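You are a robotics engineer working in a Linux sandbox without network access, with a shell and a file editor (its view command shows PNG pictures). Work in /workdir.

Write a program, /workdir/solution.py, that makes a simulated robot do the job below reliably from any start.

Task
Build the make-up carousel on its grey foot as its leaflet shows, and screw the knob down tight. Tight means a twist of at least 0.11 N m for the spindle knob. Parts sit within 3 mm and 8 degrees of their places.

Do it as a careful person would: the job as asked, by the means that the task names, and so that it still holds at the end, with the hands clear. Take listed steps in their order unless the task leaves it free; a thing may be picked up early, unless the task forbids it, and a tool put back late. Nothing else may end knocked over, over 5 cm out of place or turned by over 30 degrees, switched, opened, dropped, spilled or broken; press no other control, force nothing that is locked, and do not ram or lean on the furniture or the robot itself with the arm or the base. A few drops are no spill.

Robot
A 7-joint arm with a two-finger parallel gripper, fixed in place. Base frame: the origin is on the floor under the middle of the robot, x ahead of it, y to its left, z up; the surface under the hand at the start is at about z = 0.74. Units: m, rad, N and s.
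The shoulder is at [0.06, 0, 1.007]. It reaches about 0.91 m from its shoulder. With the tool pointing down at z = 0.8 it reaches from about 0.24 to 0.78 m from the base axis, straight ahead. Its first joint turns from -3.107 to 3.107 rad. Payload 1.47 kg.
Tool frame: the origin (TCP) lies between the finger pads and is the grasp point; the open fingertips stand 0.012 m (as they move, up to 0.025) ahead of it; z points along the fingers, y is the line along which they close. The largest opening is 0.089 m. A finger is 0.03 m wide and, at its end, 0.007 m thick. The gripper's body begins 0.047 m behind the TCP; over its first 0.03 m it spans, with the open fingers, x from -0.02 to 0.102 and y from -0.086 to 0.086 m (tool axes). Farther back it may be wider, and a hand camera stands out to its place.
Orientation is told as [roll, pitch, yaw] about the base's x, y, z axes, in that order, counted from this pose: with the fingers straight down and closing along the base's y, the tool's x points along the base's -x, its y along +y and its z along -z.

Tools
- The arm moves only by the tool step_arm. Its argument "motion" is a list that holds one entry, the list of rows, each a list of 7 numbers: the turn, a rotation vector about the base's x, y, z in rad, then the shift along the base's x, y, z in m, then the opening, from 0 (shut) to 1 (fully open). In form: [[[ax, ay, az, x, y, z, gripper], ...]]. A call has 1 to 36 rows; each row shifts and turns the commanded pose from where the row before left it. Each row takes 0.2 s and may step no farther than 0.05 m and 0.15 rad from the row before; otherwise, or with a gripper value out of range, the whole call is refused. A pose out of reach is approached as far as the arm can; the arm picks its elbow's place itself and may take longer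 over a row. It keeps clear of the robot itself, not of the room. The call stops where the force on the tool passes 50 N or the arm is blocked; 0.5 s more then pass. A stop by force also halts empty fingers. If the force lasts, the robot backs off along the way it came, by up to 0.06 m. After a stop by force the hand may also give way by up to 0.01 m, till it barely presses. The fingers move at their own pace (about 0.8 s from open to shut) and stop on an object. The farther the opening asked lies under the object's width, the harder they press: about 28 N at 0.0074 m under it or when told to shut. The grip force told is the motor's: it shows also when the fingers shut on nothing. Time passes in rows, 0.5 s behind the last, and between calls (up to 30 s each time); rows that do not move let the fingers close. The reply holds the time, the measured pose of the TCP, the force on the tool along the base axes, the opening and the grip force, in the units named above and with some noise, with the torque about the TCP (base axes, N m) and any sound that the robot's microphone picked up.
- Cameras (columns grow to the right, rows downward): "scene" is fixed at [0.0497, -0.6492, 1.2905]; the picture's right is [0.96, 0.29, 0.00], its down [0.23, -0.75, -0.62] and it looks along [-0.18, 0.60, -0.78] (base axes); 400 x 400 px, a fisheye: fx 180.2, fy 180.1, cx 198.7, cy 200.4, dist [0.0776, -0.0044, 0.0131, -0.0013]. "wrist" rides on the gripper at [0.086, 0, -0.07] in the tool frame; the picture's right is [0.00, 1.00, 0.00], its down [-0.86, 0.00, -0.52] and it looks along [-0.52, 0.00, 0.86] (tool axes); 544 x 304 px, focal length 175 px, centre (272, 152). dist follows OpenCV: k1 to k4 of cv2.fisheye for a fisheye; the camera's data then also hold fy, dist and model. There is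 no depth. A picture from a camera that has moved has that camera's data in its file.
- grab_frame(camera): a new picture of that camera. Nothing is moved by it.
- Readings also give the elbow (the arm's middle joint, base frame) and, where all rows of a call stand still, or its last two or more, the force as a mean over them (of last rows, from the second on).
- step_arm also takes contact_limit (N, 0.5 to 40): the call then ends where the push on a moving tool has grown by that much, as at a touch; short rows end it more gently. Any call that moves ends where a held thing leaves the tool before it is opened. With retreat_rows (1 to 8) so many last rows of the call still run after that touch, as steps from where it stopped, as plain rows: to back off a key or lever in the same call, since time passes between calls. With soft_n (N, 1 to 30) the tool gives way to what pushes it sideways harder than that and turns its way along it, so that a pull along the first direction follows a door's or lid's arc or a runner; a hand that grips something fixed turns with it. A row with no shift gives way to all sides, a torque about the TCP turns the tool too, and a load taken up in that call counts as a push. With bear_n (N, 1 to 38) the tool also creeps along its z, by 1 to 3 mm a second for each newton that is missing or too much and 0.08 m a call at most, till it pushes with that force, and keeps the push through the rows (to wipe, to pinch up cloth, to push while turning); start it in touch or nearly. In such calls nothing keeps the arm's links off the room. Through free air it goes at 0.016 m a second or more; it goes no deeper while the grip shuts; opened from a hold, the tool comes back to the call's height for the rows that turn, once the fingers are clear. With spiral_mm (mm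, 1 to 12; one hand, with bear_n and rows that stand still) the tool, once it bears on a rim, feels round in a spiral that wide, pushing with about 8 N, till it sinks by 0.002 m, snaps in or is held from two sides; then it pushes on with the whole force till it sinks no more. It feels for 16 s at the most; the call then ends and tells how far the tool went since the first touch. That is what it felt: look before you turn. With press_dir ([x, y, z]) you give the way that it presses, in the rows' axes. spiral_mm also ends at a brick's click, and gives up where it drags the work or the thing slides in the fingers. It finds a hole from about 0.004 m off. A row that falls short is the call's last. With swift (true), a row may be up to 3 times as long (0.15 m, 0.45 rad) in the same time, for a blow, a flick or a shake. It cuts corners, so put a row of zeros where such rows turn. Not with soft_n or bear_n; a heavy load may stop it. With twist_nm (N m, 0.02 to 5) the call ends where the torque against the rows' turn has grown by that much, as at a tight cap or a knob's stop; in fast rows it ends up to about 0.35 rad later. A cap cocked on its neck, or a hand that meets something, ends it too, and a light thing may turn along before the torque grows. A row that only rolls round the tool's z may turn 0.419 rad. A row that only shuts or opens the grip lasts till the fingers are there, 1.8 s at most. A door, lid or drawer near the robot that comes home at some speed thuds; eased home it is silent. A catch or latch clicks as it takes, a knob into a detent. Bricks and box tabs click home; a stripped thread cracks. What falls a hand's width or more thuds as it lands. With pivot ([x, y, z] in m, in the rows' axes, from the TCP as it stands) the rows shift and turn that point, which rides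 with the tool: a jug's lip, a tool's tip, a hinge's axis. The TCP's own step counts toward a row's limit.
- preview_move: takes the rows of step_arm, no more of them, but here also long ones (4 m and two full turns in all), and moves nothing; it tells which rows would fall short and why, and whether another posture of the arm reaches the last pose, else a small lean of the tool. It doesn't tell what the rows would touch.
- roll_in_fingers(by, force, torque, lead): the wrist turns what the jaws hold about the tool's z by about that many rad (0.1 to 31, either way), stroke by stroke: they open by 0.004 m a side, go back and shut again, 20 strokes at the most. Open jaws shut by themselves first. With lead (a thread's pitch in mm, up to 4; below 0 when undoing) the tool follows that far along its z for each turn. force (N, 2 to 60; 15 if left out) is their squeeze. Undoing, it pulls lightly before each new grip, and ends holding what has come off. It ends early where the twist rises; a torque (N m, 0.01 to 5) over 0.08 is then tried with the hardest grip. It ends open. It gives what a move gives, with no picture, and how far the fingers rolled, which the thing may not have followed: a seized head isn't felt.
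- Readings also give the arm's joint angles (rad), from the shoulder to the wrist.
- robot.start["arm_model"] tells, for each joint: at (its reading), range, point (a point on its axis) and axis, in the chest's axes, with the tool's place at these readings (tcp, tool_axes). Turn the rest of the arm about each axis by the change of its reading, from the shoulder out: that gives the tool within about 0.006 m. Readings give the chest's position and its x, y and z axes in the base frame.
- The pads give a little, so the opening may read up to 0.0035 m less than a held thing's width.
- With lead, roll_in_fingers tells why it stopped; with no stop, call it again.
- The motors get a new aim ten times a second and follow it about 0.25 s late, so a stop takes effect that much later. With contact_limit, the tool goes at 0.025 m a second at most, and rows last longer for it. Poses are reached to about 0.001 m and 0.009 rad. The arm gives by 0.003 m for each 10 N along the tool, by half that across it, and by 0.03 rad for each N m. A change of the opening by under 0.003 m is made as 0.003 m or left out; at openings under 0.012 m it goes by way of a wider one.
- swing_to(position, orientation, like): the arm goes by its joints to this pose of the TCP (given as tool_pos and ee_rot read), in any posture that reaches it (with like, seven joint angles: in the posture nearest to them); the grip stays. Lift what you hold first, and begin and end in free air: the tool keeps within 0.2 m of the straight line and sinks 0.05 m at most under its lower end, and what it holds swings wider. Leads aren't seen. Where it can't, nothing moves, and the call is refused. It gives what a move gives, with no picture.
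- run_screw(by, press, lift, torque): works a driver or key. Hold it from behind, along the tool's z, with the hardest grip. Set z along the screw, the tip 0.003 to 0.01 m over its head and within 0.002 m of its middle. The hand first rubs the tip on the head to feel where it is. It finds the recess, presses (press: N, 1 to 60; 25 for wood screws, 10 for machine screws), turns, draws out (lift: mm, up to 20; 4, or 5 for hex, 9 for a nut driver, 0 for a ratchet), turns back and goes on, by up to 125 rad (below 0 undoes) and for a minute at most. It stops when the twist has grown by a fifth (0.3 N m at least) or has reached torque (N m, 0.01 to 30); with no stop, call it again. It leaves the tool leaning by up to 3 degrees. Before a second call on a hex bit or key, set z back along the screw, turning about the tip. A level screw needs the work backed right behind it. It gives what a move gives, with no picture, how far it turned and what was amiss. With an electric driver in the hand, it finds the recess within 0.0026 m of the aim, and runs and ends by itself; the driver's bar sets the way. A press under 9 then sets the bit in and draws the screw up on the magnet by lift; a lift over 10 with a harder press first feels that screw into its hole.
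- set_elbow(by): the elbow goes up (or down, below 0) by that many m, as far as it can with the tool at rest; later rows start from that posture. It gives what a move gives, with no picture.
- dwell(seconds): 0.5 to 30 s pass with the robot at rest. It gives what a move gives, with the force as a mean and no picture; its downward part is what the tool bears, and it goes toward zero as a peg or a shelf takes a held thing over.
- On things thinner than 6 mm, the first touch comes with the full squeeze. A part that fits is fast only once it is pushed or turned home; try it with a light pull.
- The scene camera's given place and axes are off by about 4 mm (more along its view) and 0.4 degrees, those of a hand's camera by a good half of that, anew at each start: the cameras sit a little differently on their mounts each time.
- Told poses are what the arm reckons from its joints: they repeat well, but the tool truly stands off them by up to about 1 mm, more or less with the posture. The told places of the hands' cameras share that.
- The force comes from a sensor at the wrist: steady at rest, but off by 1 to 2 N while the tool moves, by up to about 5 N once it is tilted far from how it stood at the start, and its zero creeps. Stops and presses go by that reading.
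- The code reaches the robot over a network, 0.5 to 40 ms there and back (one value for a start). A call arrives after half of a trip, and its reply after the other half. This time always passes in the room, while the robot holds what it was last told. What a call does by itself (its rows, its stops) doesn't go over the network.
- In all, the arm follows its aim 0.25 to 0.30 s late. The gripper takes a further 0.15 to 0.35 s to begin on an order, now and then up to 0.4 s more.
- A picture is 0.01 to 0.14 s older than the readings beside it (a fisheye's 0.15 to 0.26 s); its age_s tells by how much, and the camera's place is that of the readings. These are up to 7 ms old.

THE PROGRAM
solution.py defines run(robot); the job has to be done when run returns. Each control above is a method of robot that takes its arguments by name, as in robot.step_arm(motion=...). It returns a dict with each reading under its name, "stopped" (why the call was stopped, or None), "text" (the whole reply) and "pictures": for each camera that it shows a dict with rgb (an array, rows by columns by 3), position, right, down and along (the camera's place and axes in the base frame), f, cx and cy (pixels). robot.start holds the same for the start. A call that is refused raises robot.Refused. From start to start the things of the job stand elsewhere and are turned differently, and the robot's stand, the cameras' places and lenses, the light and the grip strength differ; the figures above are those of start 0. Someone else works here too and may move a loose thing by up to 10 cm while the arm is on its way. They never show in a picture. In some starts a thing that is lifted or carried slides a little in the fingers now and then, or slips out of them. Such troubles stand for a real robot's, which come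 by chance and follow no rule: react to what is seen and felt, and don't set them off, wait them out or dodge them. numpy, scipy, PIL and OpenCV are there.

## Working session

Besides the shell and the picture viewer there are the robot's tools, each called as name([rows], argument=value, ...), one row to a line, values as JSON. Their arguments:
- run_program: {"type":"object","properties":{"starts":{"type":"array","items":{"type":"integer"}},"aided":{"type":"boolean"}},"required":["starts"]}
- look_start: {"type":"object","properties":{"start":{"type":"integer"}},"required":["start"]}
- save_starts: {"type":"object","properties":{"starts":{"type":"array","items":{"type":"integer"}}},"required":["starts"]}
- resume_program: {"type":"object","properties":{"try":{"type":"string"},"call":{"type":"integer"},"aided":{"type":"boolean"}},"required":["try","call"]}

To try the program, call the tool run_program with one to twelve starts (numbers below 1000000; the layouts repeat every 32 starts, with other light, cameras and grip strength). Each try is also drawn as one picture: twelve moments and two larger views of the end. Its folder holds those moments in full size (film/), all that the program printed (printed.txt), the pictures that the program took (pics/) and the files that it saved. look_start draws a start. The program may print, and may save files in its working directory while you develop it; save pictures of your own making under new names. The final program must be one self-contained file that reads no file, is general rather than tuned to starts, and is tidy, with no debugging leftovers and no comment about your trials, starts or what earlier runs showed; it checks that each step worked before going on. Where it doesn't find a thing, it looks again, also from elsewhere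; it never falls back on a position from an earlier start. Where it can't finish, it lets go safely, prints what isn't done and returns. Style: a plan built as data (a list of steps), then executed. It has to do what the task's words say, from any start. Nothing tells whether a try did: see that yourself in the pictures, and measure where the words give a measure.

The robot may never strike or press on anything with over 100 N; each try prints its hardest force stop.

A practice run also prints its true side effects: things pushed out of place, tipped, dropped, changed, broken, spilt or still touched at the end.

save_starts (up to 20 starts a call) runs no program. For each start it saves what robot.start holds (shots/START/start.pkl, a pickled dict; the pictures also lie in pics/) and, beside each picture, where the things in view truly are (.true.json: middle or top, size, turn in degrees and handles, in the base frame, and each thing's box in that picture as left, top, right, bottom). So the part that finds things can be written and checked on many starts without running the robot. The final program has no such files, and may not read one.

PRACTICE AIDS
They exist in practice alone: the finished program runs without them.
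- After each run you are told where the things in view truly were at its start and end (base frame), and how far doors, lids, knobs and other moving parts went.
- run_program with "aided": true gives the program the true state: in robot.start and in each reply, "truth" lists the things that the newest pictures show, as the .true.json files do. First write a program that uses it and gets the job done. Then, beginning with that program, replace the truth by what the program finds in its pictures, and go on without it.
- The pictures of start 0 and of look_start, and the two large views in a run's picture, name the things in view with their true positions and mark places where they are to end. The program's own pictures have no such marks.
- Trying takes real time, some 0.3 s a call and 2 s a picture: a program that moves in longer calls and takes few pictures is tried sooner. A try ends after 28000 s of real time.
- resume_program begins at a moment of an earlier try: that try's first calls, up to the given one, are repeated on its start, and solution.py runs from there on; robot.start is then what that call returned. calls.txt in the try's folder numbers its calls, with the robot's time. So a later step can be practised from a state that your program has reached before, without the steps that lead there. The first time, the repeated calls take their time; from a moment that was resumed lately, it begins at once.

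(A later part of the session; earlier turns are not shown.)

```bash
cd /workdir && sed -n 341,670p src/g_build.py
```

```text
            if other_cost + 3 < cost:
                return other_cost, other_tool
        return cost, tool

    def set_aside(self, thing):
        """Takes a part, which may lie in any way, to the open table; where it is hemmed in, a neighbour goes first."""
        cost, tool = self.way_aside(thing)
        if cost > AWKWARD + 5:
            for other in sorted(self.scene.loose, key=lambda other: apart(other.middle, thing.middle)):
                if other is not thing and other.shape not in PLATES and apart(other.middle, thing.middle) < 55 + thing.shape.radius:
                    other_cost, other_tool = self.way_aside(other)
                    if other_cost < cost - 3:
                        self.take(other, other_tool)
                        self.set_down()
                        self.give_up_on(thing, "may have shifted")
            if tool is None:
                self.draw_out(thing)
        self.take(thing, tool)
        return self.set_down()

    def draw_out(self, thing):
        """Drags a part that cannot be gripped toward the open table, under the shut fingertips."""
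        arm, room, shift = self.arm, self.scene.room(thing), self.scene.way_out(thing)
        top = np.r_[thing.middle[:2], thing.heights[1]]
        options = [(sum(room.cost(pose, hand_points(0.0), TABLE + 200) for pose in (tool, tool.shifted(shift))) + 5 * share + 4 * (np.pi - tool.tilt), tool)
                   for share in (0, 0.6) for tool in fingertips_on(top + share * min(thing.shape.radius, 15) * unit(shift))]
        cost, tool = min(options, key=lambda option: option[0])
        self.note("draw", cost, shift)
        if cost < np.inf:
            arm.jaws = 0.0
            self.scene.bad_poses.append(tool)
            self.travel(tool.raised(20))
            arm.feel(tool.raised(-10), 3.0)
            arm.follow(line(arm.aim, arm.aim.shifted(shift), 2.0), bear_n=4.0)
            arm.aim = arm.pose
            arm.go_straight(arm.aim.raised(30), 10.0)

    def make_room(self, step):
        """Moves the parts away that the finished carousel would hem in."""
        scene = self.scene
        finished = [Thing(later.shape, scene.carousel @ later.seat) for later in PLAN if later.shape in (DISH, DECK)]
        if self.held:
            self.set_down()
        for thing in list(scene.loose):
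            if thing.shape in (COLUMN, COLLAR, KNOB, CUP) and apart(thing.pose.p, scene.carousel.p) < 190:
                if self.best_grasp([thing], more=finished)[0] > 3.4 and self.best_grasp([thing])[0] < np.inf:
                    self.set_aside(thing)

    # -------- putting a part in

    def seats(self, step):
        return [self.scene.carousel @ step.seat @ Pose(step.drop * UP, spin(yaw)) for yaw in same_shape_turns(step.shape)]

    def fetch(self, step):
        """Takes a part in a way that also suits its seat; where there is none, it is first stood elsewhere."""
        scene = self.scene
        for thing in list(scene.loose):
            askew, raised = thing.pose.tilt > 0.02, thing.pose.p[2] > TABLE + RACK_FLOOR + 2
            if (askew or raised) and apart(thing.middle, scene.carousel.p) < 115 + thing.shape.radius:
                self.set_aside(thing)
        things = [thing for thing in scene.loose if thing.shape is step.shape]
        if not things:
            raise Trouble(f"no {step.shape.name} is to be seen")
        styles, seats = STRAIGHT[:1] if step.shape is KNOB else STYLES, self.seats(step)
        upright = [thing for thing in things if thing.pose.tilt <= 0.02]
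        _, thing, tool = self.best_grasp(upright, lambda held: seats, styles)
        if tool is None:
            thing = self.set_aside(self.best_grasp(upright)[1] or self.best_grasp(things)[1] or things[0])
            tool = self.best_grasp([thing], lambda held: seats, styles)[2]
        self.take(thing, tool)

    def bring_round(self, step):
        """Gives the carousel a quarter turn, by the part that has the step's seat, where that seat is too far away."""
        arm, scene = self.arm, self.scene
        seat, axis = scene.carousel(step.seat.p), scene.carousel.p
        if step.shape not in (DIVIDER, CUP) or apart(seat, SHOULDER) < max(UPRIGHT_REACH, apart(axis, SHOULDER) + 15):
            return
        handle = next(thing for thing in scene.placed() if thing.shape is (COLUMN if step.shape is DIVIDER else DECK))
        room, grip, angle = scene.room(handle), GRIPS[handle.shape], np.copysign(np.pi / 2, np.cross(axis - SHOULDER, seat - axis)[2])
        tools = [tool.raised(4) for tool in grasps(handle, 0.0)]
        tools = [tool for tool in tools if all(Posture(self.about_spindle(share * angle, tool).raised(30)).allowed(0) for share in np.linspace(0, 1, 7))]
        if tools:
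            tool = min(tools, key=lambda tool: room.grasp_cost(tool, grip))
            arm.jaws = grip.width + grip.play
            self.travel(tool.raised(30))
            if not arm.feel(tool, 5.0, 3.0):
                raise Trouble(f"something is in the way of the fingers at the {handle.shape.name}")
            arm.set_jaws(grip.width - grip.squeeze)
            arm.go([self.about_spindle(share * angle, arm.aim) for share in np.linspace(0, 1, 25)])
            scene.carousel = self.about_spindle(angle, scene.carousel)
            self.open_and_rise(grip)
            self.note("turned round", angle)

    def insert(self, step):
        """Carries the held part over its seat and lowers it in; gives the seat in the carousel's axes and whether it went all the way."""
        arm, scene, shape = self.arm, self.scene, step.shape
        costs = scene.room().seat_costs(self.held, self.seats(step))
        self.note("seat cost", costs.min())
        if costs.min() == np.inf:
            raise Trouble(f"the {shape.name} cannot be put in as it is held")
        seat = step.seat @ Pose(R=spin(same_shape_turns(shape)[costs.argmin()]))

        def tool(height, out=0.0, across=0.0, yaw=0.0):
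            return scene.carousel @ seat @ Pose([out, across, height], spin(yaw)) @ self.held.pose.inverse()

        high, hover = CARRY_HEIGHT + 15 - seat.p[2], max(step.entry, step.drop) + (26 if shape is DIVIDER else 18)
        scene.bad_poses.append(tool(step.drop))
        self.travel(tool(high).shifted(tool(high).R[:, 1] * np.sign(self.held.pose.p[1]) * 1.3 * GRIPS[shape].rim))
        view = self.look()
        self.check_hold(view)
        self.measure_carousel(view)
        arm.go_straight(tool(high))
        for out, across, yaw in step.tries:
            def way(height):
                return tool(height, out + step.out * (height > 25), across, yaw)

            arm.go_straight(way(hover), 30.0)
            self.check_hold(self.look())
            arm.go_straight(way(hover))
            left = self.lower(way, step)
            self.note("lowered", left)
            if left < step.drop + step.doubt:
                scene.bad_poses.pop()
                return seat, left < step.drop + 2.5
            if shape is DIVIDER and left > step.entry + 7:  # it shows only its edge, so the early touch tells that it has slid
                self.held = self.held.carried_by(arm.pose.inverse() @ arm.pose.raised(step.entry - left))
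            arm.follow(line(arm.aim, way(hover), 8.0))
            self.check_opening()
        raise Trouble(f"the {shape.name} does not go in")

    def lower(self, way, step):
        """Lowers the part, giving way sideways where it rubs; tells how far it then is above its seat."""
        arm, rested, given = self.arm, self.arm.force, np.zeros(3)
        levels = [level for level in (step.entry - 7, step.entry - 22, 26, 24) if step.drop + 10 < level < step.entry]
        for level in sorted(levels, reverse=True) + [step.drop - 1.0 * (step.drop == 0)]:
            for catch in range(step.shoves):
                reached = arm.feel(way(level).shifted(given), step.push * (1 + 0.35 * catch), 2.0 if level < 12 or level > step.entry - 23 else 4.0)
                arm.rest()
                left, push = arm.pose.p[2] - way(0).p[2], arm.force - rested
                self.note("  level", level, reached, left, push, arm.reply["torque"])
                self.check_opening()
                if np.hypot(*push[:2]) > 1.0:
                    given += np.clip(0.18 * push, -1, 1) * [1, 1, 0]
                if reached or left < step.drop + 0.8:
                    break
                if left > step.entry - 2.5 or catch == step.shoves - 1 or (catch == 2 and left < step.drop + step.doubt):
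                    return left
        return left

    def put_in(self, step):
        scene, home = self.scene, False
        if step.shape is COLUMN and not scene.has(COLUMN):  # grooves that point askew to the arm can all be reached
            scene.turn_carousel_to(azimuth(scene.carousel.p) + np.pi / 4)
        if not scene.in_seat(step):
            if self.held and (self.held.shape is not step.shape or scene.room().seat_costs(self.held, self.seats(step)).min() == np.inf):
                self.set_down()
            if not self.held:
                self.bring_round(step)
                self.fetch(step)
            seat, home = self.insert(step)
            if step.shape is KNOB:
                self.start_thread()
            self.let_go()
            scene.built.append(Thing(step.shape, seat))
        self.inspect(step, home)

    def inspect(self, step, home):
        """Checks that the part sits in its seat, from all sides where there is doubt; if not, it counts as lost."""
        scene, part = self.scene, self.scene.in_seat(step)
        placed = part.carried_by(scene.carousel)
        above = placed.pose.at_height(TABLE + 180).p if step.shape is BALL and apart(placed.middle, SHOULDER) < UPRIGHT_REACH else scene.carousel(200 * UP)
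        self.arm.jaws = 70.0
        self.travel(Pose(above, hand_axes(heading_and_lean(self.arm.aim.R)[0])))
        view = self.look()
        self.measure_carousel(view)
        if home and scene.seated(part, [view]):
            return
        if not scene.seated(part, self.look_round(placed.middle, 130, 0.7)):
            scene.built.remove(part)
            scene.lost = placed
            raise Trouble(f"the {step.shape.name} is not in its seat")

    # -------- the knob

    def about_spindle(self, angle, pose):
        axis = Pose(self.scene.carousel.p)
        return axis @ Pose(R=spin(angle)) @ axis.inverse() @ pose

    def down_the_thread(self, angle):
        return self.about_spindle(-angle, self.arm.aim).raised(-angle * THREAD_PITCH / (2 * np.pi))

    def start_thread(self):
        self.arm.follow([self.down_the_thread(0.1 * k) for k in range(1, 9)], twist_nm=0.08)

    def screw_down(self, step):
        """Runs the knob down its thread, then tightens it while bearing on it, so that the foot does not turn along."""
        arm, knob, grip = self.arm, self.scene.in_seat(step), GRIPS[KNOB]
        arm.jaws = grip.width + 12
        hold = next(grasps(knob.carried_by(self.scene.carousel), 0.0)).p
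        tool = Pose(hold, hand_axes(azimuth(hold) + np.pi))
        self.travel(tool.raised(25))
        arm.go_straight(tool.raised(25))
        if not arm.feel(tool, 5.0):
            raise Trouble("something is in the way of the fingers at the knob")
        for _ in range(6):
            arm.note(self.robot.roll_in_fingers(by=12.0, force=15.0, torque=0.06, lead=THREAD_PITCH))
            arm.aim, arm.jaws = arm.pose, arm.opening
            self.note("rolled", arm.reply["stopped"], arm.reply["fingers rolled"], arm.pose.p, arm.twist)
            knob.pose = knob.pose.at_height(max(step.seat.p[2], knob.pose.p[2] - arm.reply["fingers rolled"] * THREAD_PITCH / (2 * np.pi)))
            if arm.reply["stopped"]:
                break
        arm.go_straight(Pose(arm.aim.p, tool.R))
        slack = arm.reply["torque"][2]
        arm.set_jaws(grip.width - grip.squeeze)
        self.note("gripped knob", arm.opening, arm.force, arm.reply["torque"])
        twists = [0.0]
        for _ in range(16):
            arm.follow([self.down_the_thread(0.01 * min(k, 5)) for k in range(1, 9)], bear_n=14.0)
            arm.aim = arm.pose
            twists.append(arm.reply["torque"][2] - slack)
            self.note("turned", arm.reply["stopped"], arm.twist, arm.force, arm.reply["torque"], arm.pose.p)
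            if twists[-1] > 0.24 or min(twists[-2:]) > 0.155:
                break
        else:
            raise Trouble("the knob does not get tight")
        self.open_and_rise(grip)
        knob.pose = step.seat
        self.inspect(step, True)

    # -------- when a step fails

    def recover(self, failures):
        """Gets clear of the work and looks at everything anew."""
        arm, scene = self.arm, self.scene
        arm.aim = arm.pose
        if self.held and not self.holds():
            self.note("LOST", self.held, arm.pose, self.look())
            scene.lost, self.held = self.held.carried_by(arm.pose), None
        if not self.held:
            arm.set_jaws(min(FULL_OPENING, max(arm.jaws, arm.opening + 10)))
        arm.follow(line(arm.aim, arm.aim.raised(40), 8.0))
        if self.held and failures % 2 == 0:
            self.set_down()
        if self.held:
            views = []
            for angle in (np.pi, 1.4 * np.pi):
                self.travel(Pose(scene.carousel.p + 290 * UP, hand_axes(azimuth(scene.carousel.p) + angle)))
                views.append(self.look())
            scene.find_carousel(views)
        elif scene.ground is not None:
            self.seek_lost()
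            views = self.survey()
            self.seek_lost()
            for shape in filter(scene.missing, KIT):
                self.seek(shape, views, scene.carousel.p, 700)

    def carry_out(self, step):
        self.note("STEP", step.title)
        for failures in range(ATTEMPTS):
            try:
                if failures:
                    self.recover(failures)
                step.action(self, step)
                return True
            except (Trouble, self.robot.Refused) as trouble:
                self.note("TROUBLE", trouble)
                reason = trouble
        print(f"gave up, as {reason}")
        return False

    def retire(self):
        """Puts down what the hand still holds and takes the hand well away from the work."""
        arm = self.arm
        arm.aim = arm.pose
        with suppress(Trouble, self.robot.Refused):
            if self.held and self.holds():
                self.set_down()
        with suppress(Trouble, self.robot.Refused):
            if self.held and self.holds():
                arm.feel(arm.aim.at_height(TABLE), 3.0, 4.0)
                self.let_go()
        with suppress(self.robot.Refused):
            arm.follow(line(arm.aim, arm.aim.at_height(max(arm.aim.p[2], SURVEY_HEIGHT))))


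class Step(NamedTuple):
    title: str
    action: Callable
    shape: Shape = None
    seat: Pose = None  # the part's place in the carousel's axes
    entry: float = 0.0  # how far above its seat the part first meets something
    push: float = 6.0  # the force at which lowering stops, N
    shoves: int = 6  # how often it is pushed on, a little harder each time
    doubt: float = 2.5  # a part that stands firm no higher than this above its seat is let go and looked at
    drop: float = 0.0  # how far above its seat it is let go
    out: float = 0.0  # how far outward it is held while it enters
    tries: tuple = ((0, 0, 0), (0, 0, 0), (1.6, 0, 0), (-1.6, 0, 0), (0, 1.6, 0), (0, -1.6, 0))  # shifts and turns to try, in this order


SIDEWAYS = tuple((0, across, 0) for across in (0, 0.8, -0.8, 0, 1.6, -1.6, 2.4, -2.4))
ROUND_ABOUT = tuple((*(min(k, 1 + k / 6) * 0.6 * toward(2.4 * k)[:2]), 0.08 * (k % 3 - 1) * (k > 0)) for k in range(12))
PLAN = [
    Step("find the foot", Builder.find_foot),
    Step("find the parts", Builder.take_stock),
    Step("make room round the foot", Builder.make_room),
    *[Step(f"ball {k + 1} into its seat", Builder.put_in, BALL, seat, push=4, doubt=6, drop=11.5) for k, seat in enumerate(round_the_axis(SEAT_CIRCLE, 12, range(0, 360, 60)))],
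    Step("dish over the spindle", Builder.put_in, DISH, Pose(28 * UP), entry=116, push=8, doubt=12),
    Step("column over the spindle", Builder.put_in, COLUMN, Pose(32 * UP), entry=112, push=7, doubt=16),
    *[Step(f"divider {k + 1} into its groove", Builder.put_in, DIVIDER, seat, entry=85.4, push=5, doubt=17.5, out=1.3, tries=SIDEWAYS)
      for k, seat in enumerate(round_the_axis(45.7, 32, (0, 270, 90, 180)))],
    Step("deck onto the column", Builder.put_in, DECK, Pose(117 * UP), entry=27, push=5),
    Step("collar over the spindle", Builder.put_in, COLLAR, Pose(123 * UP), entry=21, doubt=5),
    Step("knob onto the spindle", Builder.put_in, KNOB, Pose(141.3 * UP), entry=3, push=5, doubt=2),
    Step("screw the knob down tight", Builder.screw_down, KNOB, Pose(134 * UP)),
    *[Step(f"cup {k + 1} into its hole", Builder.put_in, CUP, seat, entry=20, push=2.5, shoves=2, doubt=2, drop=7, tries=ROUND_ABOUT)
      for k, seat in enumerate(round_the_axis(HOLE_CIRCLE, 101.5, range(45, 360, 90)))],
]


def run(robot):
    builder, steps = Builder(robot), list(PLAN)
    while steps and builder.carry_out(steps[0]):
        steps.pop(0)
    builder.retire()
    for step in steps:
        print("not done:", step.title)
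```

```bash
cd /workdir && cp -r src src_v8 && cat t57.py && cat dev.py && cat ed.py && cat summ.py
```

```text
from t54 import *
import re
np.set_printoptions(suppress=True,precision=1,linewidth=200)
def calib(d,zs):
    cam=dev.restore(ns,d['close'][0],d['first']); V=[View(dev.as_reply(x),cam) for x in d['survey']]; C=[View(dev.as_reply(x),cam) for x in d['close']]
    names={x.name:x for x in [*KIT,FOOT]}; st=d['close'][0]['state']; s=Scene(); s.carousel=Pose(*st['carousel']); s.loose=[Thing(names[x[0]],Pose(*x[1])) for x in st['loose']]
    s.fit_carousel(C,10,np.arange(12)*np.pi/36)
    large=[[Thing(t.shape,s.fitted(t,V,6)[0])] for t in s.loose if t.shape in (DISH,DECK)]; bodies=[s.placed()]+large
    moves,sup=fit(V+C,bodies,(3,3,zs,1e-5,1e-5,0.05),reaches=(3,3,2.5,2.5,*REACHES[2:]),camera_slack=(2.5,2.5,2.5,.005,.005,.005))
    return cam,np.array([(m@b[0].pose).p[2]-TABLE for m,b in zip(moves,bodies)])
if __name__=='__main__':
  for f in sorted(glob.glob('data/cal_*.pkl')):
    d=pickle.load(open(f,'rb')); cam,dz=calib(d,3.0); zs=[]
    for x in d['later']:
        v=View(dev.as_reply(x),cam); B=[Thing(*b) for b in dev.true_bodies(ns,x)]
        ts=[t for t in B if t.shape in (DISH,DECK,FOOT) and apart(t.pose.p,v.tool.p)<90]
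        if ts and x['tag'][1]=='inspect':
            (m,),(sup,)=fit([v],[ts],(2,2,4,1e-5,1e-5,1e-5),B); zs.append(m.p[2])
    L=open(f'runs/{f[9:-4]}/log.txt').read(); low=[]; step=''
    for l in L.splitlines():
        if ' STEP ' in l: step=l.split('STEP ')[1].split()[0]
        m=re.search(r'level -1.00 (\w+) (\S+) \[(.*?)\]',l)
        if m and step in('divider','column','deck','collar') and abs(float(m[2]))<3: low.append((float(m[2]),float(m[3].split()[2])))
    low=np.array(low or [(np.nan,np.nan)]); print(f[13:-4],'dz',dz,'later %.1f+-%.1f'%(np.median(zs),np.std(zs)),'touch',np.sort(low[low[:,1]>.8,0]).tolist()[:4],'free',np.sort(low[low[:,1]<=.8,0]).tolist()[:2])
import pickle, glob, json, numpy as np, cv2
def surveys():
    out={}
    for f in sorted(glob.glob('runs/007_start[237]/survey.pkl')+glob.glob('runs/008_*/survey.pkl')):
        out[int(f.split('start')[1].split('/')[0])]=pickle.load(open(f,'rb'))
    return out
def truth(s,S):
    T={}
    L=[t for x in S for t in x['truth']]
    for c in ['wrist','scene']: L+=json.load(open(f'shots/{s}/pics/000_{c}.true.json'))['things']
    for t in L: T[(t['name'].split()[-1],tuple(t['centre']))]=t
    by={}
    for (n,c),t in T.items(): by.setdefault(n,[]).append(np.r_[np.array(c)*1000,np.radians(t['yaw'])])
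    return by
def sheet(ims,cols,name,scale=1):
    ims=list(ims)
    while len(ims)%cols: ims.append(ims[0]*0)
    im=np.vstack([np.hstack(ims[i:i+cols]) for i in range(0,len(ims),cols)])
    if scale!=1: im=cv2.resize(im,None,fx=scale,fy=scale,interpolation=cv2.INTER_AREA if scale<1 else cv2.INTER_CUBIC)
    cv2.imwrite(name,im)
def load(files='a_base c_shapes d_vision', subs=()):
    src=''.join(open(f'src/{f}.py').read() for f in files.split())
    for a,b in subs:
        assert a in src, a
        src=src.replace(a,b)
    ns={}; exec(compile(src,'sol','exec'),ns); return ns
def as_reply(x): return dict(x['reply'],pictures=dict(wrist=x['pic']))
def views_of(ns,S):
    cam=ns['Camera'](as_reply(S[0]))
    for x in S[:8]: cam.learn_wood(x['pic']['rgb'])
    return cam,[ns['View'](as_reply(x),cam) for x in S]
def overlay(ns,view,bodies,size=440,label='',others=(),pad=14):
    T=ns['traces']([view],[ns['Thing'](s,p) for s,p in bodies],others); U=[view.project(t.points)[0] for t in T]
    col=np.concatenate([t.sides.sum(0) for t in T]) if T else [0,0]
    u=np.vstack(U) if U else np.array([[200,100.],[340,240]])
    lo=u.min(0);hi=u.max(0);c=(lo+hi)/2;k=(size-20)/((hi-lo).max()+pad)
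    M=np.array([[k,0,size/2-k*c[0]],[0,k,size/2-k*c[1]]]); im=cv2.warpAffine(view.rgb[...,::-1],M,(size,size),flags=cv2.INTER_CUBIC)
    for x,q in zip((u-c)*k+size/2,col): cv2.circle(im,tuple(np.round(x*8).astype(int)),9,[(0,0,0),(0,0,255),(255,0,0)][q],-1,cv2.LINE_AA,3)
    cv2.putText(im,label,(5,15),0,.5,(0,0,255)); return im

def shots(run):
    return pickle.load(open(glob.glob(f'runs/{run}/shots.pkl')[0],'rb'))
def restore(ns,shot,first):
    """camera and view for a saved shot"""
    cam=ns['Camera'](as_reply(first))
    st=shot['state']
    if st: cam.seat=ns['Pose'](*st['seat']); cam.wood=st['wood']
    return cam
def view_at(ns,S,k,cam=None):
    return ns['View'](as_reply(S[k]),cam or restore(ns,S[k],S[0]))
def true_things(shot,name=None):
    return [(t['name'].split()[-1],1000*np.array(t['centre']),t) for t in shot['truth'] or [] if name is None or t['name'].split()[-1]==name]
def true_bodies(ns,shot):
    """upright true things as (shape,pose)"""
    out=[]; SH={ns[n].name:ns[n] for n in 'FOOT BALL DISH COLUMN DIVIDER DECK COLLAR KNOB CUP'.split()}
    for n,c,t in true_things(shot):
        if n in SH and (t['tilt']<3 or n=='ball'):
            s=SH[n]; z=c[2]-s.height/2
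            if abs(z-740)<1.2: z=740
            out.append((s,ns['standing'](c,np.radians(t['yaw'])*(s.order>0),z)))
    return out
def splat(ns,v,bodies):
    depth=np.full(v.rgb.shape[:2],1e4,np.float32); lab=np.full(depth.shape,-1)
    for i,(s,p) in enumerate(bodies):
        u,d=v.project(p(s.cloud)); u=np.round(u).astype(int); ok=(u[:,0]>=0)&(u[:,0]<544)&(u[:,1]>=0)&(u[:,1]<304)&(d>20)
        if not ok.any(): continue
        D=np.full(depth.shape,1e4,np.float32); np.minimum.at(D,(u[ok,1],u[ok,0]),d[ok])
        k=int(2*175/np.median(d[ok])*1.3)+2; D=cv2.morphologyEx(D,cv2.MORPH_OPEN,np.ones((k|1,k|1),np.uint8))
        lab[D<depth]=i; depth=np.minimum(depth,D)
    return lab

def survey_sets(ns):
    """yields (name, views, truth dict name->list of xyz yaw)"""
    for s,S in surveys().items():
        cam,V=views_of(ns,S[:8]); ns['fit'](V,[],reaches=(7,6,5,4,3,2,1.5),camera_slack=(3,3,3,1e-6,1e-6,1e-6)) if V[0].opening>85 else None
        yield f'old{s}',V,truth(s,S)
    for f in sorted(glob.glob('runs/02[148]*/shots.pkl')+glob.glob('runs/0[3-9]*/shots.pkl')):
        S=pickle.load(open(f,'rb'))['shots']; ks=[k for k,x in enumerate(S) if 'survey' in x['tag']][:11]
        if len(ks)<11 or not S[ks[0]]['truth'] or f[5:8] in ('020',): continue
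        cam=restore(ns,S[-1],S[0]); cam.seat=ns['Pose'](); V=[ns['View'](as_reply(S[k]),cam) for k in ks]
        ns['fit'](V,[],reaches=(7,6,5,4,3,2,1.5),camera_slack=(3,3,3,1e-6,1e-6,1e-6))
        T={}
        for k in ks:
            for n,c,t in true_things(S[k]): T[(n,tuple(np.round(c/4)))]=np.r_[c,np.radians(t['yaw'])]
        by={}
        for (n,_),x in T.items(): by.setdefault(n,[]).append(x)
        del S
        yield f[5:-10],V,by

def saved_surveys(ns,only=None):
    for name,V,C,T in pickle.load(open('data/surveys.pkl','rb')):
        if only and name not in only: continue
        cam=object.__new__(ns['Camera']); cam.mount,cam.seat,cam.wood=ns['Pose'](*C['mount']),ns['Pose'](*C['seat']),C['wood']; out=[]
        for x in V:
            tool=ns['Pose'](*x['tool']); c=tool@cam.mount
            pic=dict(rgb=x['rgb'],f=x['focal'],cx=x['centre'][0]+.5,cy=x['centre'][1]+.5,position=c.p/1000,right=c.R[:,0],down=c.R[:,1],along=c.R[:,2])
            out.append(ns['View'](dict(pictures=dict(wrist=pic),opening=x['opening']/1000,tool_pos=tool.p/1000,ee_rot=[0,0,0]),cam))
        yield name,out,T

class Fake:
    class Refused(Exception): pass
def offline(ns,run,k):
    """a Builder without robot, in the state of shot k"""
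    D=shots(run); S=D['shots']; st=S[k]['state']; g=ns
    b=object.__new__(g['Builder']); b.scene=s=g['Scene'](); b.camera=restore(ns,S[k],S[0])
    names={x.name:x for x in [*g['KIT'],g['FOOT']]}; T=lambda x:g['Thing'](names[x[0]],g['Pose'](*x[1]))
    s.carousel,s.built,s.loose,b.held=g['Pose'](*st['carousel']),[T(x) for x in st['built']],[T(x) for x in st['loose']],st['held'] and T(st['held'])
    _,ground,table,corner=[m for m in D['maps'] if m[0]<=k+1][-1]
    s.grid=g['Grid'](corner+720,720,2.0); s.ground,s.table=ground.astype(np.float32),table.astype(np.float32); s.fixtures=np.min([m[1] for m in D["maps"] if m[0]<=k+1],0).astype(np.float32)
    return b,S
ALL='a_base b_arm c_shapes d_vision e1_scene e2_locate f1_grasp f2_scene g_build'
def sub(f,old,new,count=1):
    p=f'src/{f}.py'; s=open(p).read()
    assert s.count(old)>=1,(f,old); assert count!=1 or s.count(old)==1,(f,old,s.count(old))
    open(p,'w').write(s.replace(old,new))
def between(f,a,b,new):
    p=f'src/{f}.py'; s=open(p).read(); i=s.index(a); j=s.index(b,i+len(a)) if b else len(s)
    open(p,'w').write(s[:i]+new+s[j:])
import sys,glob,re
for f in sorted(glob.glob(f'runs/{sys.argv[1]}*/log.txt'),key=lambda f:int(f.split('start')[1].split('/')[0])):
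    L=open(f).read().splitlines(); print('==',f[5:-8]); step=''; low=[]
    for l in L:
        if ' STEP ' in l: step=' '.join(l.split('STEP')[1].split()[:2]); low=[]
        if ' lowered ' in l:
            low.append(l.split()[-1])
            if len(low)>1: print('  ',step,'| retry',low[-2:])
        if "SEATED" in l or ' stray ' in l or ' set down ' in l or "SOUND" in l or 'TROUBLE' in l or 'LOST' in l or 'LIES' in l or (' surveyed ' in l and 'missing {} moved []' not in l) or l.startswith(('<run','Type','Value','Index','Attr','Key','Name')): print('  ',step,'|',re.sub(r' r\[.*?\]','',l)[:170])
    print('   last:',step,L[-2][:20],L[-1])
```

```bash
cd /workdir && cat t54.py | head -30; timeout 500 python t57.py 2>&1 | cut -c1-150
```

```text
import dev,numpy as np,glob,pickle,sys,copy
ns=dev.load(dev.ALL); globals().update({k:v for k,v in ns.items() if not k.startswith('__')})
np.set_printoptions(suppress=True,precision=1,linewidth=200)
def vec(p): return np.r_[p.p,1000*turn_vector(p.R)]
def true_seat(d):
    cam=dev.restore(ns,dict(state=d['after']),d['first']); items=[]
    for x in d['close']+d['later']+d['survey'][:5]:
        v=View(dev.as_reply(x),cam); B=[Thing(*b) for b in dev.true_bodies(ns,x)]
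        items.append((v,[t for t in B if t.shape in (DISH,DECK,FOOT,CUP,COLUMN)],B))
    for it,reach in enumerate((5,4,3,3,2.5,2,2,1.5,1.5,1.2)):
        if it%3==0: TR=[tr for v,ts,B in items for tr in traces([v],ts,B,150)]
        M=np.diag([.01]*3+[1e4]*3); b=np.zeros(6)
        for tr in TR:
            (pts,e,w,sl),eye=tr.match(Pose(),reach),tr.view.pose; rows=-np.c_[sl@eye.R,np.cross(pts-eye.p,sl)@eye.R]; w=w/(1+(3*e/reach)**2)**2
            M+=rows.T@(rows*w[:,None]); b+=rows.T@(w*e)
        c=np.linalg.solve(M,b); cam.seat=cam.seat@Pose(c[:3],turn(c[3:]))
    return cam.seat
if __name__=='__main__':
  R={}
  for f in sorted(glob.glob('data/cal_*.pkl')):
    d=pickle.load(open(f,'rb')); t=vec(true_seat(d)); R[f]=t; m=vec(Pose(*d['after']['seat'])); m0=d['close'][0]['state']['seat'][0]
    print(f[9:-4],'true',t,'fingers err',m0-t[:3],'final err',m-t)
  pickle.dump(R,open('data/true_seats.pkl','wb'))
start225 dz [-1.8 -0.5 -0.9] later -1.0+-0.4 touch [-0.5, -0.2, -0.2, -0.2] free [-0.2, -0.1]
start226 dz [-2.  -0.8 -1.1] later -1.6+-0.5 touch [] free [-0.3, 0.1]
start227 dz [-1.8 -0.9 -0.6] later -1.8+-0.2 touch [-0.3, -0.2, -0.1, 1.0] free [-0.1, 0.3]
start228 dz [-0.9 -0.2 -0.5] later -0.7+-0.2 touch [-0.7, 0.1, 0.2] free [-0.2, -0.2]
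start231 dz [-0.5  0.   0.3] later 0.3+-0.2 touch [-0.3, 0.9] free [-0.5, -0.1]
start233 dz [-0.9 -0.3 -0.2] later -0.5+-0.2 touch [-0.3, -0.2, -0.2] free [-0.1, 0.1]
start236 dz [-1.1 -0.1  0.2] later -0.7+-0.2 touch [-0.3, -0.2, 0.1] free [-0.1, 0.2]
start238 dz [-0.9  0.3 -0.2] later -0.6+-0.1 touch [-0.2, -0.2, -0.1, 0.0] free [-0.1, 0.2]
start246 dz [-1.1  0.2 -0.3] later -0.5+-0.2 touch [-0.5, -0.3, -0.2] free [-0.3, -0.2]
start249 dz [-0.4  0.2  0.3] later -0.2+-0.3 touch [-0.5, -0.2] free [-0.5, -0.0]
start251 dz [-0.2  0.3  0.1] later 0.2+-0.2 touch [-0.5] free [-0.5, -0.5]
start255 dz [-1.6 -0.8 -1. ] later -0.4+-0.2 touch [-0.4, -0.0, 0.0, 0.1] free [-0.1]
start226 dz [-1.7 -0.7 -1. ] later -1.3+-0.2 touch [0.0, 0.1] free [-0.3, 0.5]
start256 dz [-0.8  0.   0.1] later -0.3+-0.2 touch [-0.5, -0.4, -0.2] free [-0.0, 0.2]
start320 dz [-1.8 -0.4 -1.4] later -1.7+-0.9 touch [0.4, 0.5, 0.8, 0.92] free [0.2, 0.6]
start321 dz [-1.4 -0.8 -0.5] later -0.9+-0.2 touch [-0.7, -0.4, -0.2] free [-0.0, -0.0]
start322 dz [-0.7 -0.4 -0.3] later -0.6+-0.2 touch [-0.4, -0.3, -0.2, -0.0] free [-1.4, -0.1]
start323 dz [-1.2 -0.3  0.1] later -0.7+-0.3 touch [-0.3, -0.1, -0.09] free [-0.2, 0.2]
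start324 dz [-1.3 -0.6 -0.3] later -0.4+-0.3 touch [-0.5, -0.5, -0.4, 1.0] free [0.2, 0.6]
start325 dz [-1.4 -0.3 -0.2] later -0.8+-0.3 touch [-0.3, 0.1, 2.9] free [0.0, 0.2]
start326 dz [-1.4 -0.6 -0.7] later -0.6+-0.3 touch [-0.5, -0.1, -0.1] free [-0.5, 0.1]
start327 dz [-1.4 -0.4 -0.2] later -0.7+-0.3 touch [-0.3, -0.3, 1.0] free [-0.2, -0.1]
start328 dz [-0.9 -0.1  0. ] later -0.4+-0.2 touch [-0.4] free [-0.69, 0.1]
start329 dz [-1.6 -0.6 -0.8] later -1.1+-0.1 touch [-0.6, -0.2, 0.0] free [-0.0, 0.2]
start330 dz [-0.5 -0.3  0.1] later -0.6+-0.1 touch [-0.4, -0.2, -0.1] free [-0.0, 0.0]
start331 dz [-2.6 -1.5 -1.7] later -1.2+-0.2 touch [-0.3, 0.0, 0.0, 0.3] free [0.9, 0.9]
start332 dz [-1.4 -0.3 -0.5] later -0.6+-0.2 touch [] free [-0.2, 0.1]
start333 dz [-0.4  0.1 -0.1] later -0.3+-0.1 touch [-0.2, -0.1] free [-1.2, -0.3]
start334 dz [-1.4 -0.8 -0.6] later -0.7+-0.2 touch [-0.5, -0.1, -0.1, 0.0] free [-0.1, -0.1]
start335 dz [-0.9 -0.  -0.2] later 0.3+-0.2 touch [-0.5, -0.2, 0.3, 0.5] free [0.0, 0.5]
start336 dz [-1.4 -0.4 -0.2] later -1.2+-0.2 touch [-0.5, -0.3, -0.1, -0.1] free [0.0, 0.4]
start337 dz [-1.2 -0.4 -0.3] later -0.3+-0.3 touch [-0.6, 1.8, 2.0] free [-0.7, 0.3]
start338 dz [-0.9 -0.1  0. ] later -0.5+-0.1 touch [-0.3, -0.3, -0.3] free [0.2, 0.4]
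start339 dz [-1.3  0.4  0.3] later 0.3+-0.2 touch [-0.3, -0.19, -0.1, -0.0] free [0.1, 0.2]
start340 dz [-0.2  0.3  0.3] later 0.2+-0.2 touch [-0.2, -0.1, 0.1, 0.2] free [-0.1, 0.0]
start341 dz [-1.6 -0.9 -0.6] later -0.7+-0.2 touch [-0.3, -0.3, 0.0] free [-0.2, 0.3]
start342 dz [-1.5 -0.6 -0.6] later -1.0+-0.0 touch [-0.3, -0.2, -0.0] free [0.2, 0.3]
start343 dz [-2.3 -2.4 -2.9] later -2.5+-0.5 touch [] free []
```

```bash
cd /workdir && grep -n "level" runs/04[67]_*/log.txt | awk '{ if (($7+0)>15.5 && ($7+0)<23.5 && $6=="False") print }' | cut -c1-170 | head -50
```

```text
runs/046_start324/log.txt:95:[503 #65 c322]   level -1.00 False 19.50 [-0.16 -0.07  0.6 ] [0.0, -0.06, 0.0]
runs/046_start324/log.txt:96:[505 #65 c324]   level -1.00 False 19.50 [ 0.04 -0.11  0.99] [-0.01, -0.06, 0.0]
runs/046_start324/log.txt:97:[508 #65 c326]   level -1.00 False 19.50 [-0.4   0.09  1.12] [-0.01, -0.01, -0.01]
runs/046_start324/log.txt:98:[510 #65 c328]   level -1.00 False 19.50 [-0.04  0.05  0.67] [-0.02, -0.04, 0.0]
runs/046_start324/log.txt:99:[513 #65 c330]   level -1.00 False 19.40 [-0.24  0.18  0.92] [-0.02, -0.05, -0.02]
runs/046_start324/log.txt:100:[516 #65 c332]   level -1.00 False 19.60 [0.01 0.18 0.94] [-0.04, -0.05, 0.01]
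runs/046_start324/log.txt:106:[537 #66 c346]   level -1.00 False 19.60 [-0.04 -0.02  1.49] [-0.01, -0.07, 0.0]
runs/046_start324/log.txt:107:[540 #66 c348]   level -1.00 False 19.50 [ 0.18 -0.15  0.95] [-0.05, -0.08, 0.01]
runs/046_start324/log.txt:108:[542 #66 c350]   level -1.00 False 19.50 [ 0.15 -0.07  1.  ] [-0.04, -0.07, 0.0]
runs/046_start324/log.txt:109:[545 #66 c352]   level -1.00 False 19.60 [0.3  0.16 0.97] [-0.03, -0.04, 0.01]
runs/046_start324/log.txt:110:[548 #66 c354]   level -1.00 False 19.40 [ 0.02 -0.1   0.99] [-0.04, -0.03, 0.0]
runs/046_start324/log.txt:111:[550 #66 c356]   level -1.00 False 19.70 [0.29 0.05 1.08] [-0.02, -0.05, 0.0]
runs/046_start329/log.txt:120:[601 #74 c378]   level -1.00 False 18.40 [0.2  0.16 2.72] [0.05, 0.07, 0.05]
runs/046_start329/log.txt:121:[604 #74 c380]   level -1.00 False 16.40 [-0.42 -0.27  2.94] [0.05, 0.12, 0.07]
runs/046_start329/log.txt:122:[607 #74 c382]   level -1.00 False 16.70 [-0.47 -0.24  2.01] [0.04, 0.04, 0.03]
runs/047_start332/log.txt:140:[753 #86 c454]   level -1.00 False 19.30 [ 0.14 -0.1   2.08] [0.06, 0.2, 0.02]
runs/047_start332/log.txt:141:[756 #86 c456]   level -1.00 False 16.80 [ 0.9  -0.46  3.14] [-0.03, 0.16, 0.02]
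runs/047_start332/log.txt:142:[758 #86 c458]   level -1.00 False 17.00 [0.28 0.   2.96] [0.02, 0.21, 0.03]
runs/047_start341/log.txt:244:[1213 #127 c668]   level 7.00 False 15.60 [-0.08 -0.39  0.42] [0.17, 0.1, 0.09]
```

```bash
cd /workdir && awk '/STEP divider/{p=1} /STEP deck/{p=0} p' runs/047_start332/log.txt | cut -c1-190 | head -70
```

```text
[484 #60 c299] STEP divider 1 into its groove
[494 #61 c303] sight divider [274.96 576.61 745.  ] r[0.0, 0.0, -1.367] 0.34 | err [-0.  -0.4  0. ] mytilt 0 yaw -0 tilt 0
[496 #62 c305] sight divider [274.84 576.28 745.  ] r[0.0, 0.0, -1.364] 0.37 | err [-0.2 -0.7  0. ] mytilt 0 yaw -0 tilt 0
[502 #63 c309] gripped divider [ 0.57 -0.17 60.7 ] r[-3.14, -0.008, 0.006] 0.36 | err [ 0.  -0.8 -0. ] mytilt 0 yaw -0 tilt 0
[504 #63 c310] seat cost 3.14
[513 #64 c314] carousel [125.67 462.86 740.  ] r[0.0, 0.0, 2.339] 0.63 | err [-0.3  0.9  0.5] mytilt 0 yaw 1 tilt 0
[523 #65 c320]   level 78.40 True 79.60 [ 0.02 -0.24  0.09] [0.11, 0.2, 0.03]
[526 #65 c322]   level 63.40 True 64.60 [ 0.04 -0.15  0.26] [0.08, 0.21, 0.01]
[530 #65 c324]   level 26 True 27.40 [-0.01 -0.14  0.14] [0.09, 0.19, 0.03]
[532 #65 c326]   level 24 True 25.50 [ 0.09 -0.09  0.03] [0.07, 0.23, 0.02]
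[536 #65 c328]   level -1.00 True 0.40 [ 0.05 -0.11  0.16] [0.07, 0.23, 0.02]
[536 #65 c328] lowered 0.40
[544 #66 c334] carousel [125.98 463.07 740.  ] r[0.0, 0.0, 2.338] 0.56 | err [-0.   0.1  0.5] mytilt 0 yaw 1 tilt 0
[544 #66 c334] STEP divider 2 into its groove
[555 #67 c338] sight divider [313.82 584.52 745.  ] r[-0.0, 0.0, -1.368] 0.33 | err [-0.2 -0.5 -0. ] mytilt 0 yaw -0 tilt 0
[557 #68 c340] sight divider [313.84 584.57 745.  ] r[0.0, -0.0, -1.365] 0.35 | err [-0.2 -0.4 -0. ] mytilt 0 yaw -0 tilt 0
[563 #69 c344] gripped divider [ 0.14  0.14 60.7 ] r[3.139, 0.001, -0.003] 0.31 | err [-0.3 -0.5 -0. ] mytilt 0 yaw -0 tilt 0
[565 #69 c345] seat cost 1.11
[572 #70 c349] carousel [126.62 462.79 740.  ] r[0.0, 0.0, 2.344] 0.57 | err [ 0.6 -0.2  0.5] mytilt 0 yaw 1 tilt 0
[582 #71 c355]   level 78.40 True 79.20 [0.09 0.19 0.1 ] [0.06, 0.24, 0.02]
[586 #71 c357]   level 63.40 True 63.80 [0.2  0.19 0.31] [0.07, 0.24, 0.03]
[590 #71 c359]   level 26 True 26.70 [0.14 0.08 0.18] [0.08, 0.25, 0.03]
[591 #71 c361]   level 24 True 24.70 [0.13 0.21 0.17] [0.08, 0.24, 0.03]
[596 #71 c363]   level -1.00 False 3.50 [-0.05  0.18  0.52] [0.06, 0.21, 0.03]
[599 #71 c365]   level -1.00 False 3.40 [-0.02 -0.04  0.65] [0.09, 0.24, 0.03]
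[601 #71 c367]   level -1.00 True 3.20 [-0.17 -0.34  6.93] [-0.09, 0.39, 0.04]
[601 #71 c367] lowered 3.20
[609 #72 c373] carousel [126.54 462.75 740.  ] r[0.0, 0.0, 2.346] 0.65 | err [ 0.5 -0.2  0.5] mytilt 0 yaw 0 tilt 0
[632 #75 c386] SEATED divider 3  | err [ 0.2 -0.3 -0. ] mytilt 0 yaw -1 tilt 0
[632 #75 c386] STEP divider 3 into its groove
[644 #76 c391] sight divider [352.91 592.42 745.  ] r[0.0, 0.0, -1.368] 0.36 | err [-0.1 -0.6  0. ] mytilt 0 yaw -0 tilt 0
[646 #77 c393] sight divider [352.85 593.26 745.  ] r[0.0, 0.0, -1.363] 0.31 | err [-0.2  0.3  0. ] mytilt 0 yaw -0 tilt 0
[652 #78 c397] gripped divider [-19.74   0.06  60.64] r[3.14, -0.001, 0.005] 0.31 | err [-0.7  0.2 -0. ] mytilt 0 yaw -0 tilt 0
[654 #78 c398] seat cost 0.38
[666 #79 c403] carousel [125.83 462.7  740.  ] r[0.0, 0.0, 2.33] 0.44 | err [-0.2 -0.3  0.5] mytilt 0 yaw -1 tilt 0
[676 #80 c409]   level 78.40 True 78.80 [-0.01 -0.03 -0.09] [0.1, 0.21, 0.02]
[680 #80 c411]   level 63.40 True 63.90 [-0.01 -0.05  0.08] [0.11, 0.2, 0.03]
[684 #80 c413]   level 26 True 26.70 [ 0.09  0.11 -0.11] [0.09, 0.22, 0.02]
[686 #80 c415]   level 24 True 25.40 [-0.06  0.02 -0.09] [0.08, 0.2, 0.03]
[690 #80 c417]   level -1.00 True 0.10 [-0.13  0.2  -0.16] [0.07, 0.2, 0.03]
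[690 #80 c417] lowered 0.10
[698 #81 c423] carousel [126.32 462.73 740.  ] r[0.0, 0.0, 2.336] 0.56 | err [ 0.3 -0.3  0.5] mytilt 0 yaw 1 tilt 0
[698 #81 c423] STEP divider 4 into its groove
[713 #82 c429] sight divider [392.04 601.25 745.  ] r[0.0, -0.0, -1.366] 0.35 | err [ 0.  -0.8  0. ] mytilt 0 yaw -0 tilt 0
[716 #83 c431] sight divider [392.03 601.8  745.  ] r[0.0, -0.0, -1.364] 0.32 | err [ 0.  -0.2  0. ] mytilt 0 yaw -0 tilt 0
[722 #84 c435] gripped divider [-18.83  -0.12  60.98] r[-3.14, -0.006, 0.006] 0.39 | err [ 0.  -0.2  0. ] mytilt 0 yaw -0 tilt 0
[723 #84 c436] seat cost 0.33
[731 #85 c440] carousel [126.42 462.7  740.  ] r[0.0, 0.0, 2.335] 0.48 | err [ 0.4 -0.3  0.5] mytilt 0 yaw 1 tilt 0
[741 #86 c446]   level 78.40 True 79.10 [ 0.14 -0.13 -0.09] [0.09, 0.23, 0.03]
[744 #86 c448]   level 63.40 True 63.50 [ 0.23  0.   -0.11] [0.06, 0.21, 0.03]
[748 #86 c450]   level 26 True 26.70 [ 0.08  0.   -0.05] [0.07, 0.2, 0.03]
[750 #86 c452]   level 24 True 24.70 [ 0.26 -0.16  0.07] [0.09, 0.23, 0.03]
[753 #86 c454]   level -1.00 False 19.30 [ 0.14 -0.1   2.08] [0.06, 0.2, 0.02]
[756 #86 c456]   level -1.00 False 16.80 [ 0.9  -0.46  3.14] [-0.03, 0.16, 0.02]
[758 #86 c458]   level -1.00 False 17.00 [0.28 0.   2.96] [0.02, 0.21, 0.03]
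[758 #86 c458] lowered 17.00
[765 #87 c464] carousel [126.1  462.17 740.  ] r[-0.0, 0.0, 2.342] 0.49 | err [ 0.1 -0.8  0.5] mytilt 0 yaw -1 tilt 0
[785 #90 c476] UNSEATED divider 3  | err [ -5.1   5.4 -10. ] mytilt 0 yaw 0 tilt 22
[785 #90 c476] TROUBLE the divider is not in its seat || []
[807 #93 c490] UNSEATED divider 3  | err [ -4.8   5.4 -10. ] mytilt 0 yaw 0 tilt 22
   refused swing_to [-0.24  0.23  1.07] it found no way there; nothing moved
   refused swing_to [-0.28  0.26  1.07] it found no way there; nothing moved
   refused swing_to [-0.32  0.29  1.07] it found no way there; nothing moved
   refused swing_to [-0.25  0.49  1.07] it found no way there; nothing moved
   refused swing_to [-0.28  0.53  1.07] it found no way there; nothing moved
   refused swing_to [-0.31  0.57  1.07] it found no way there; nothing moved
[854 #104 c522] surveyed missing {'divider': 1} moved [] carousel [126.17 462.19 740.  ] r[-0.0, 0.0, 2.344]
[898 #107 c534] UNSEATED divider 3  | err [ -4.9   5.4 -10. ] mytilt 0 yaw 0 tilt 22
[933 #110 c546] stray divider [ 47.5  801.79 955.3 ] r[-0.545, 1.51, -0.39] 0.18 [ 74.21 774.14 903.  ] | err [-16.6 309.7 152.7] mytilt 91 yaw 140 tilt 0
[954 #113 c558] stray divider [ 51.66 700.5  790.41] r[-1.029, 1.531, -0.244] 0.23 [ 70.21 698.14 758.  ] | err [-15.9 217.2 -19.5] mytilt 105 yaw 145 tilt 0
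```

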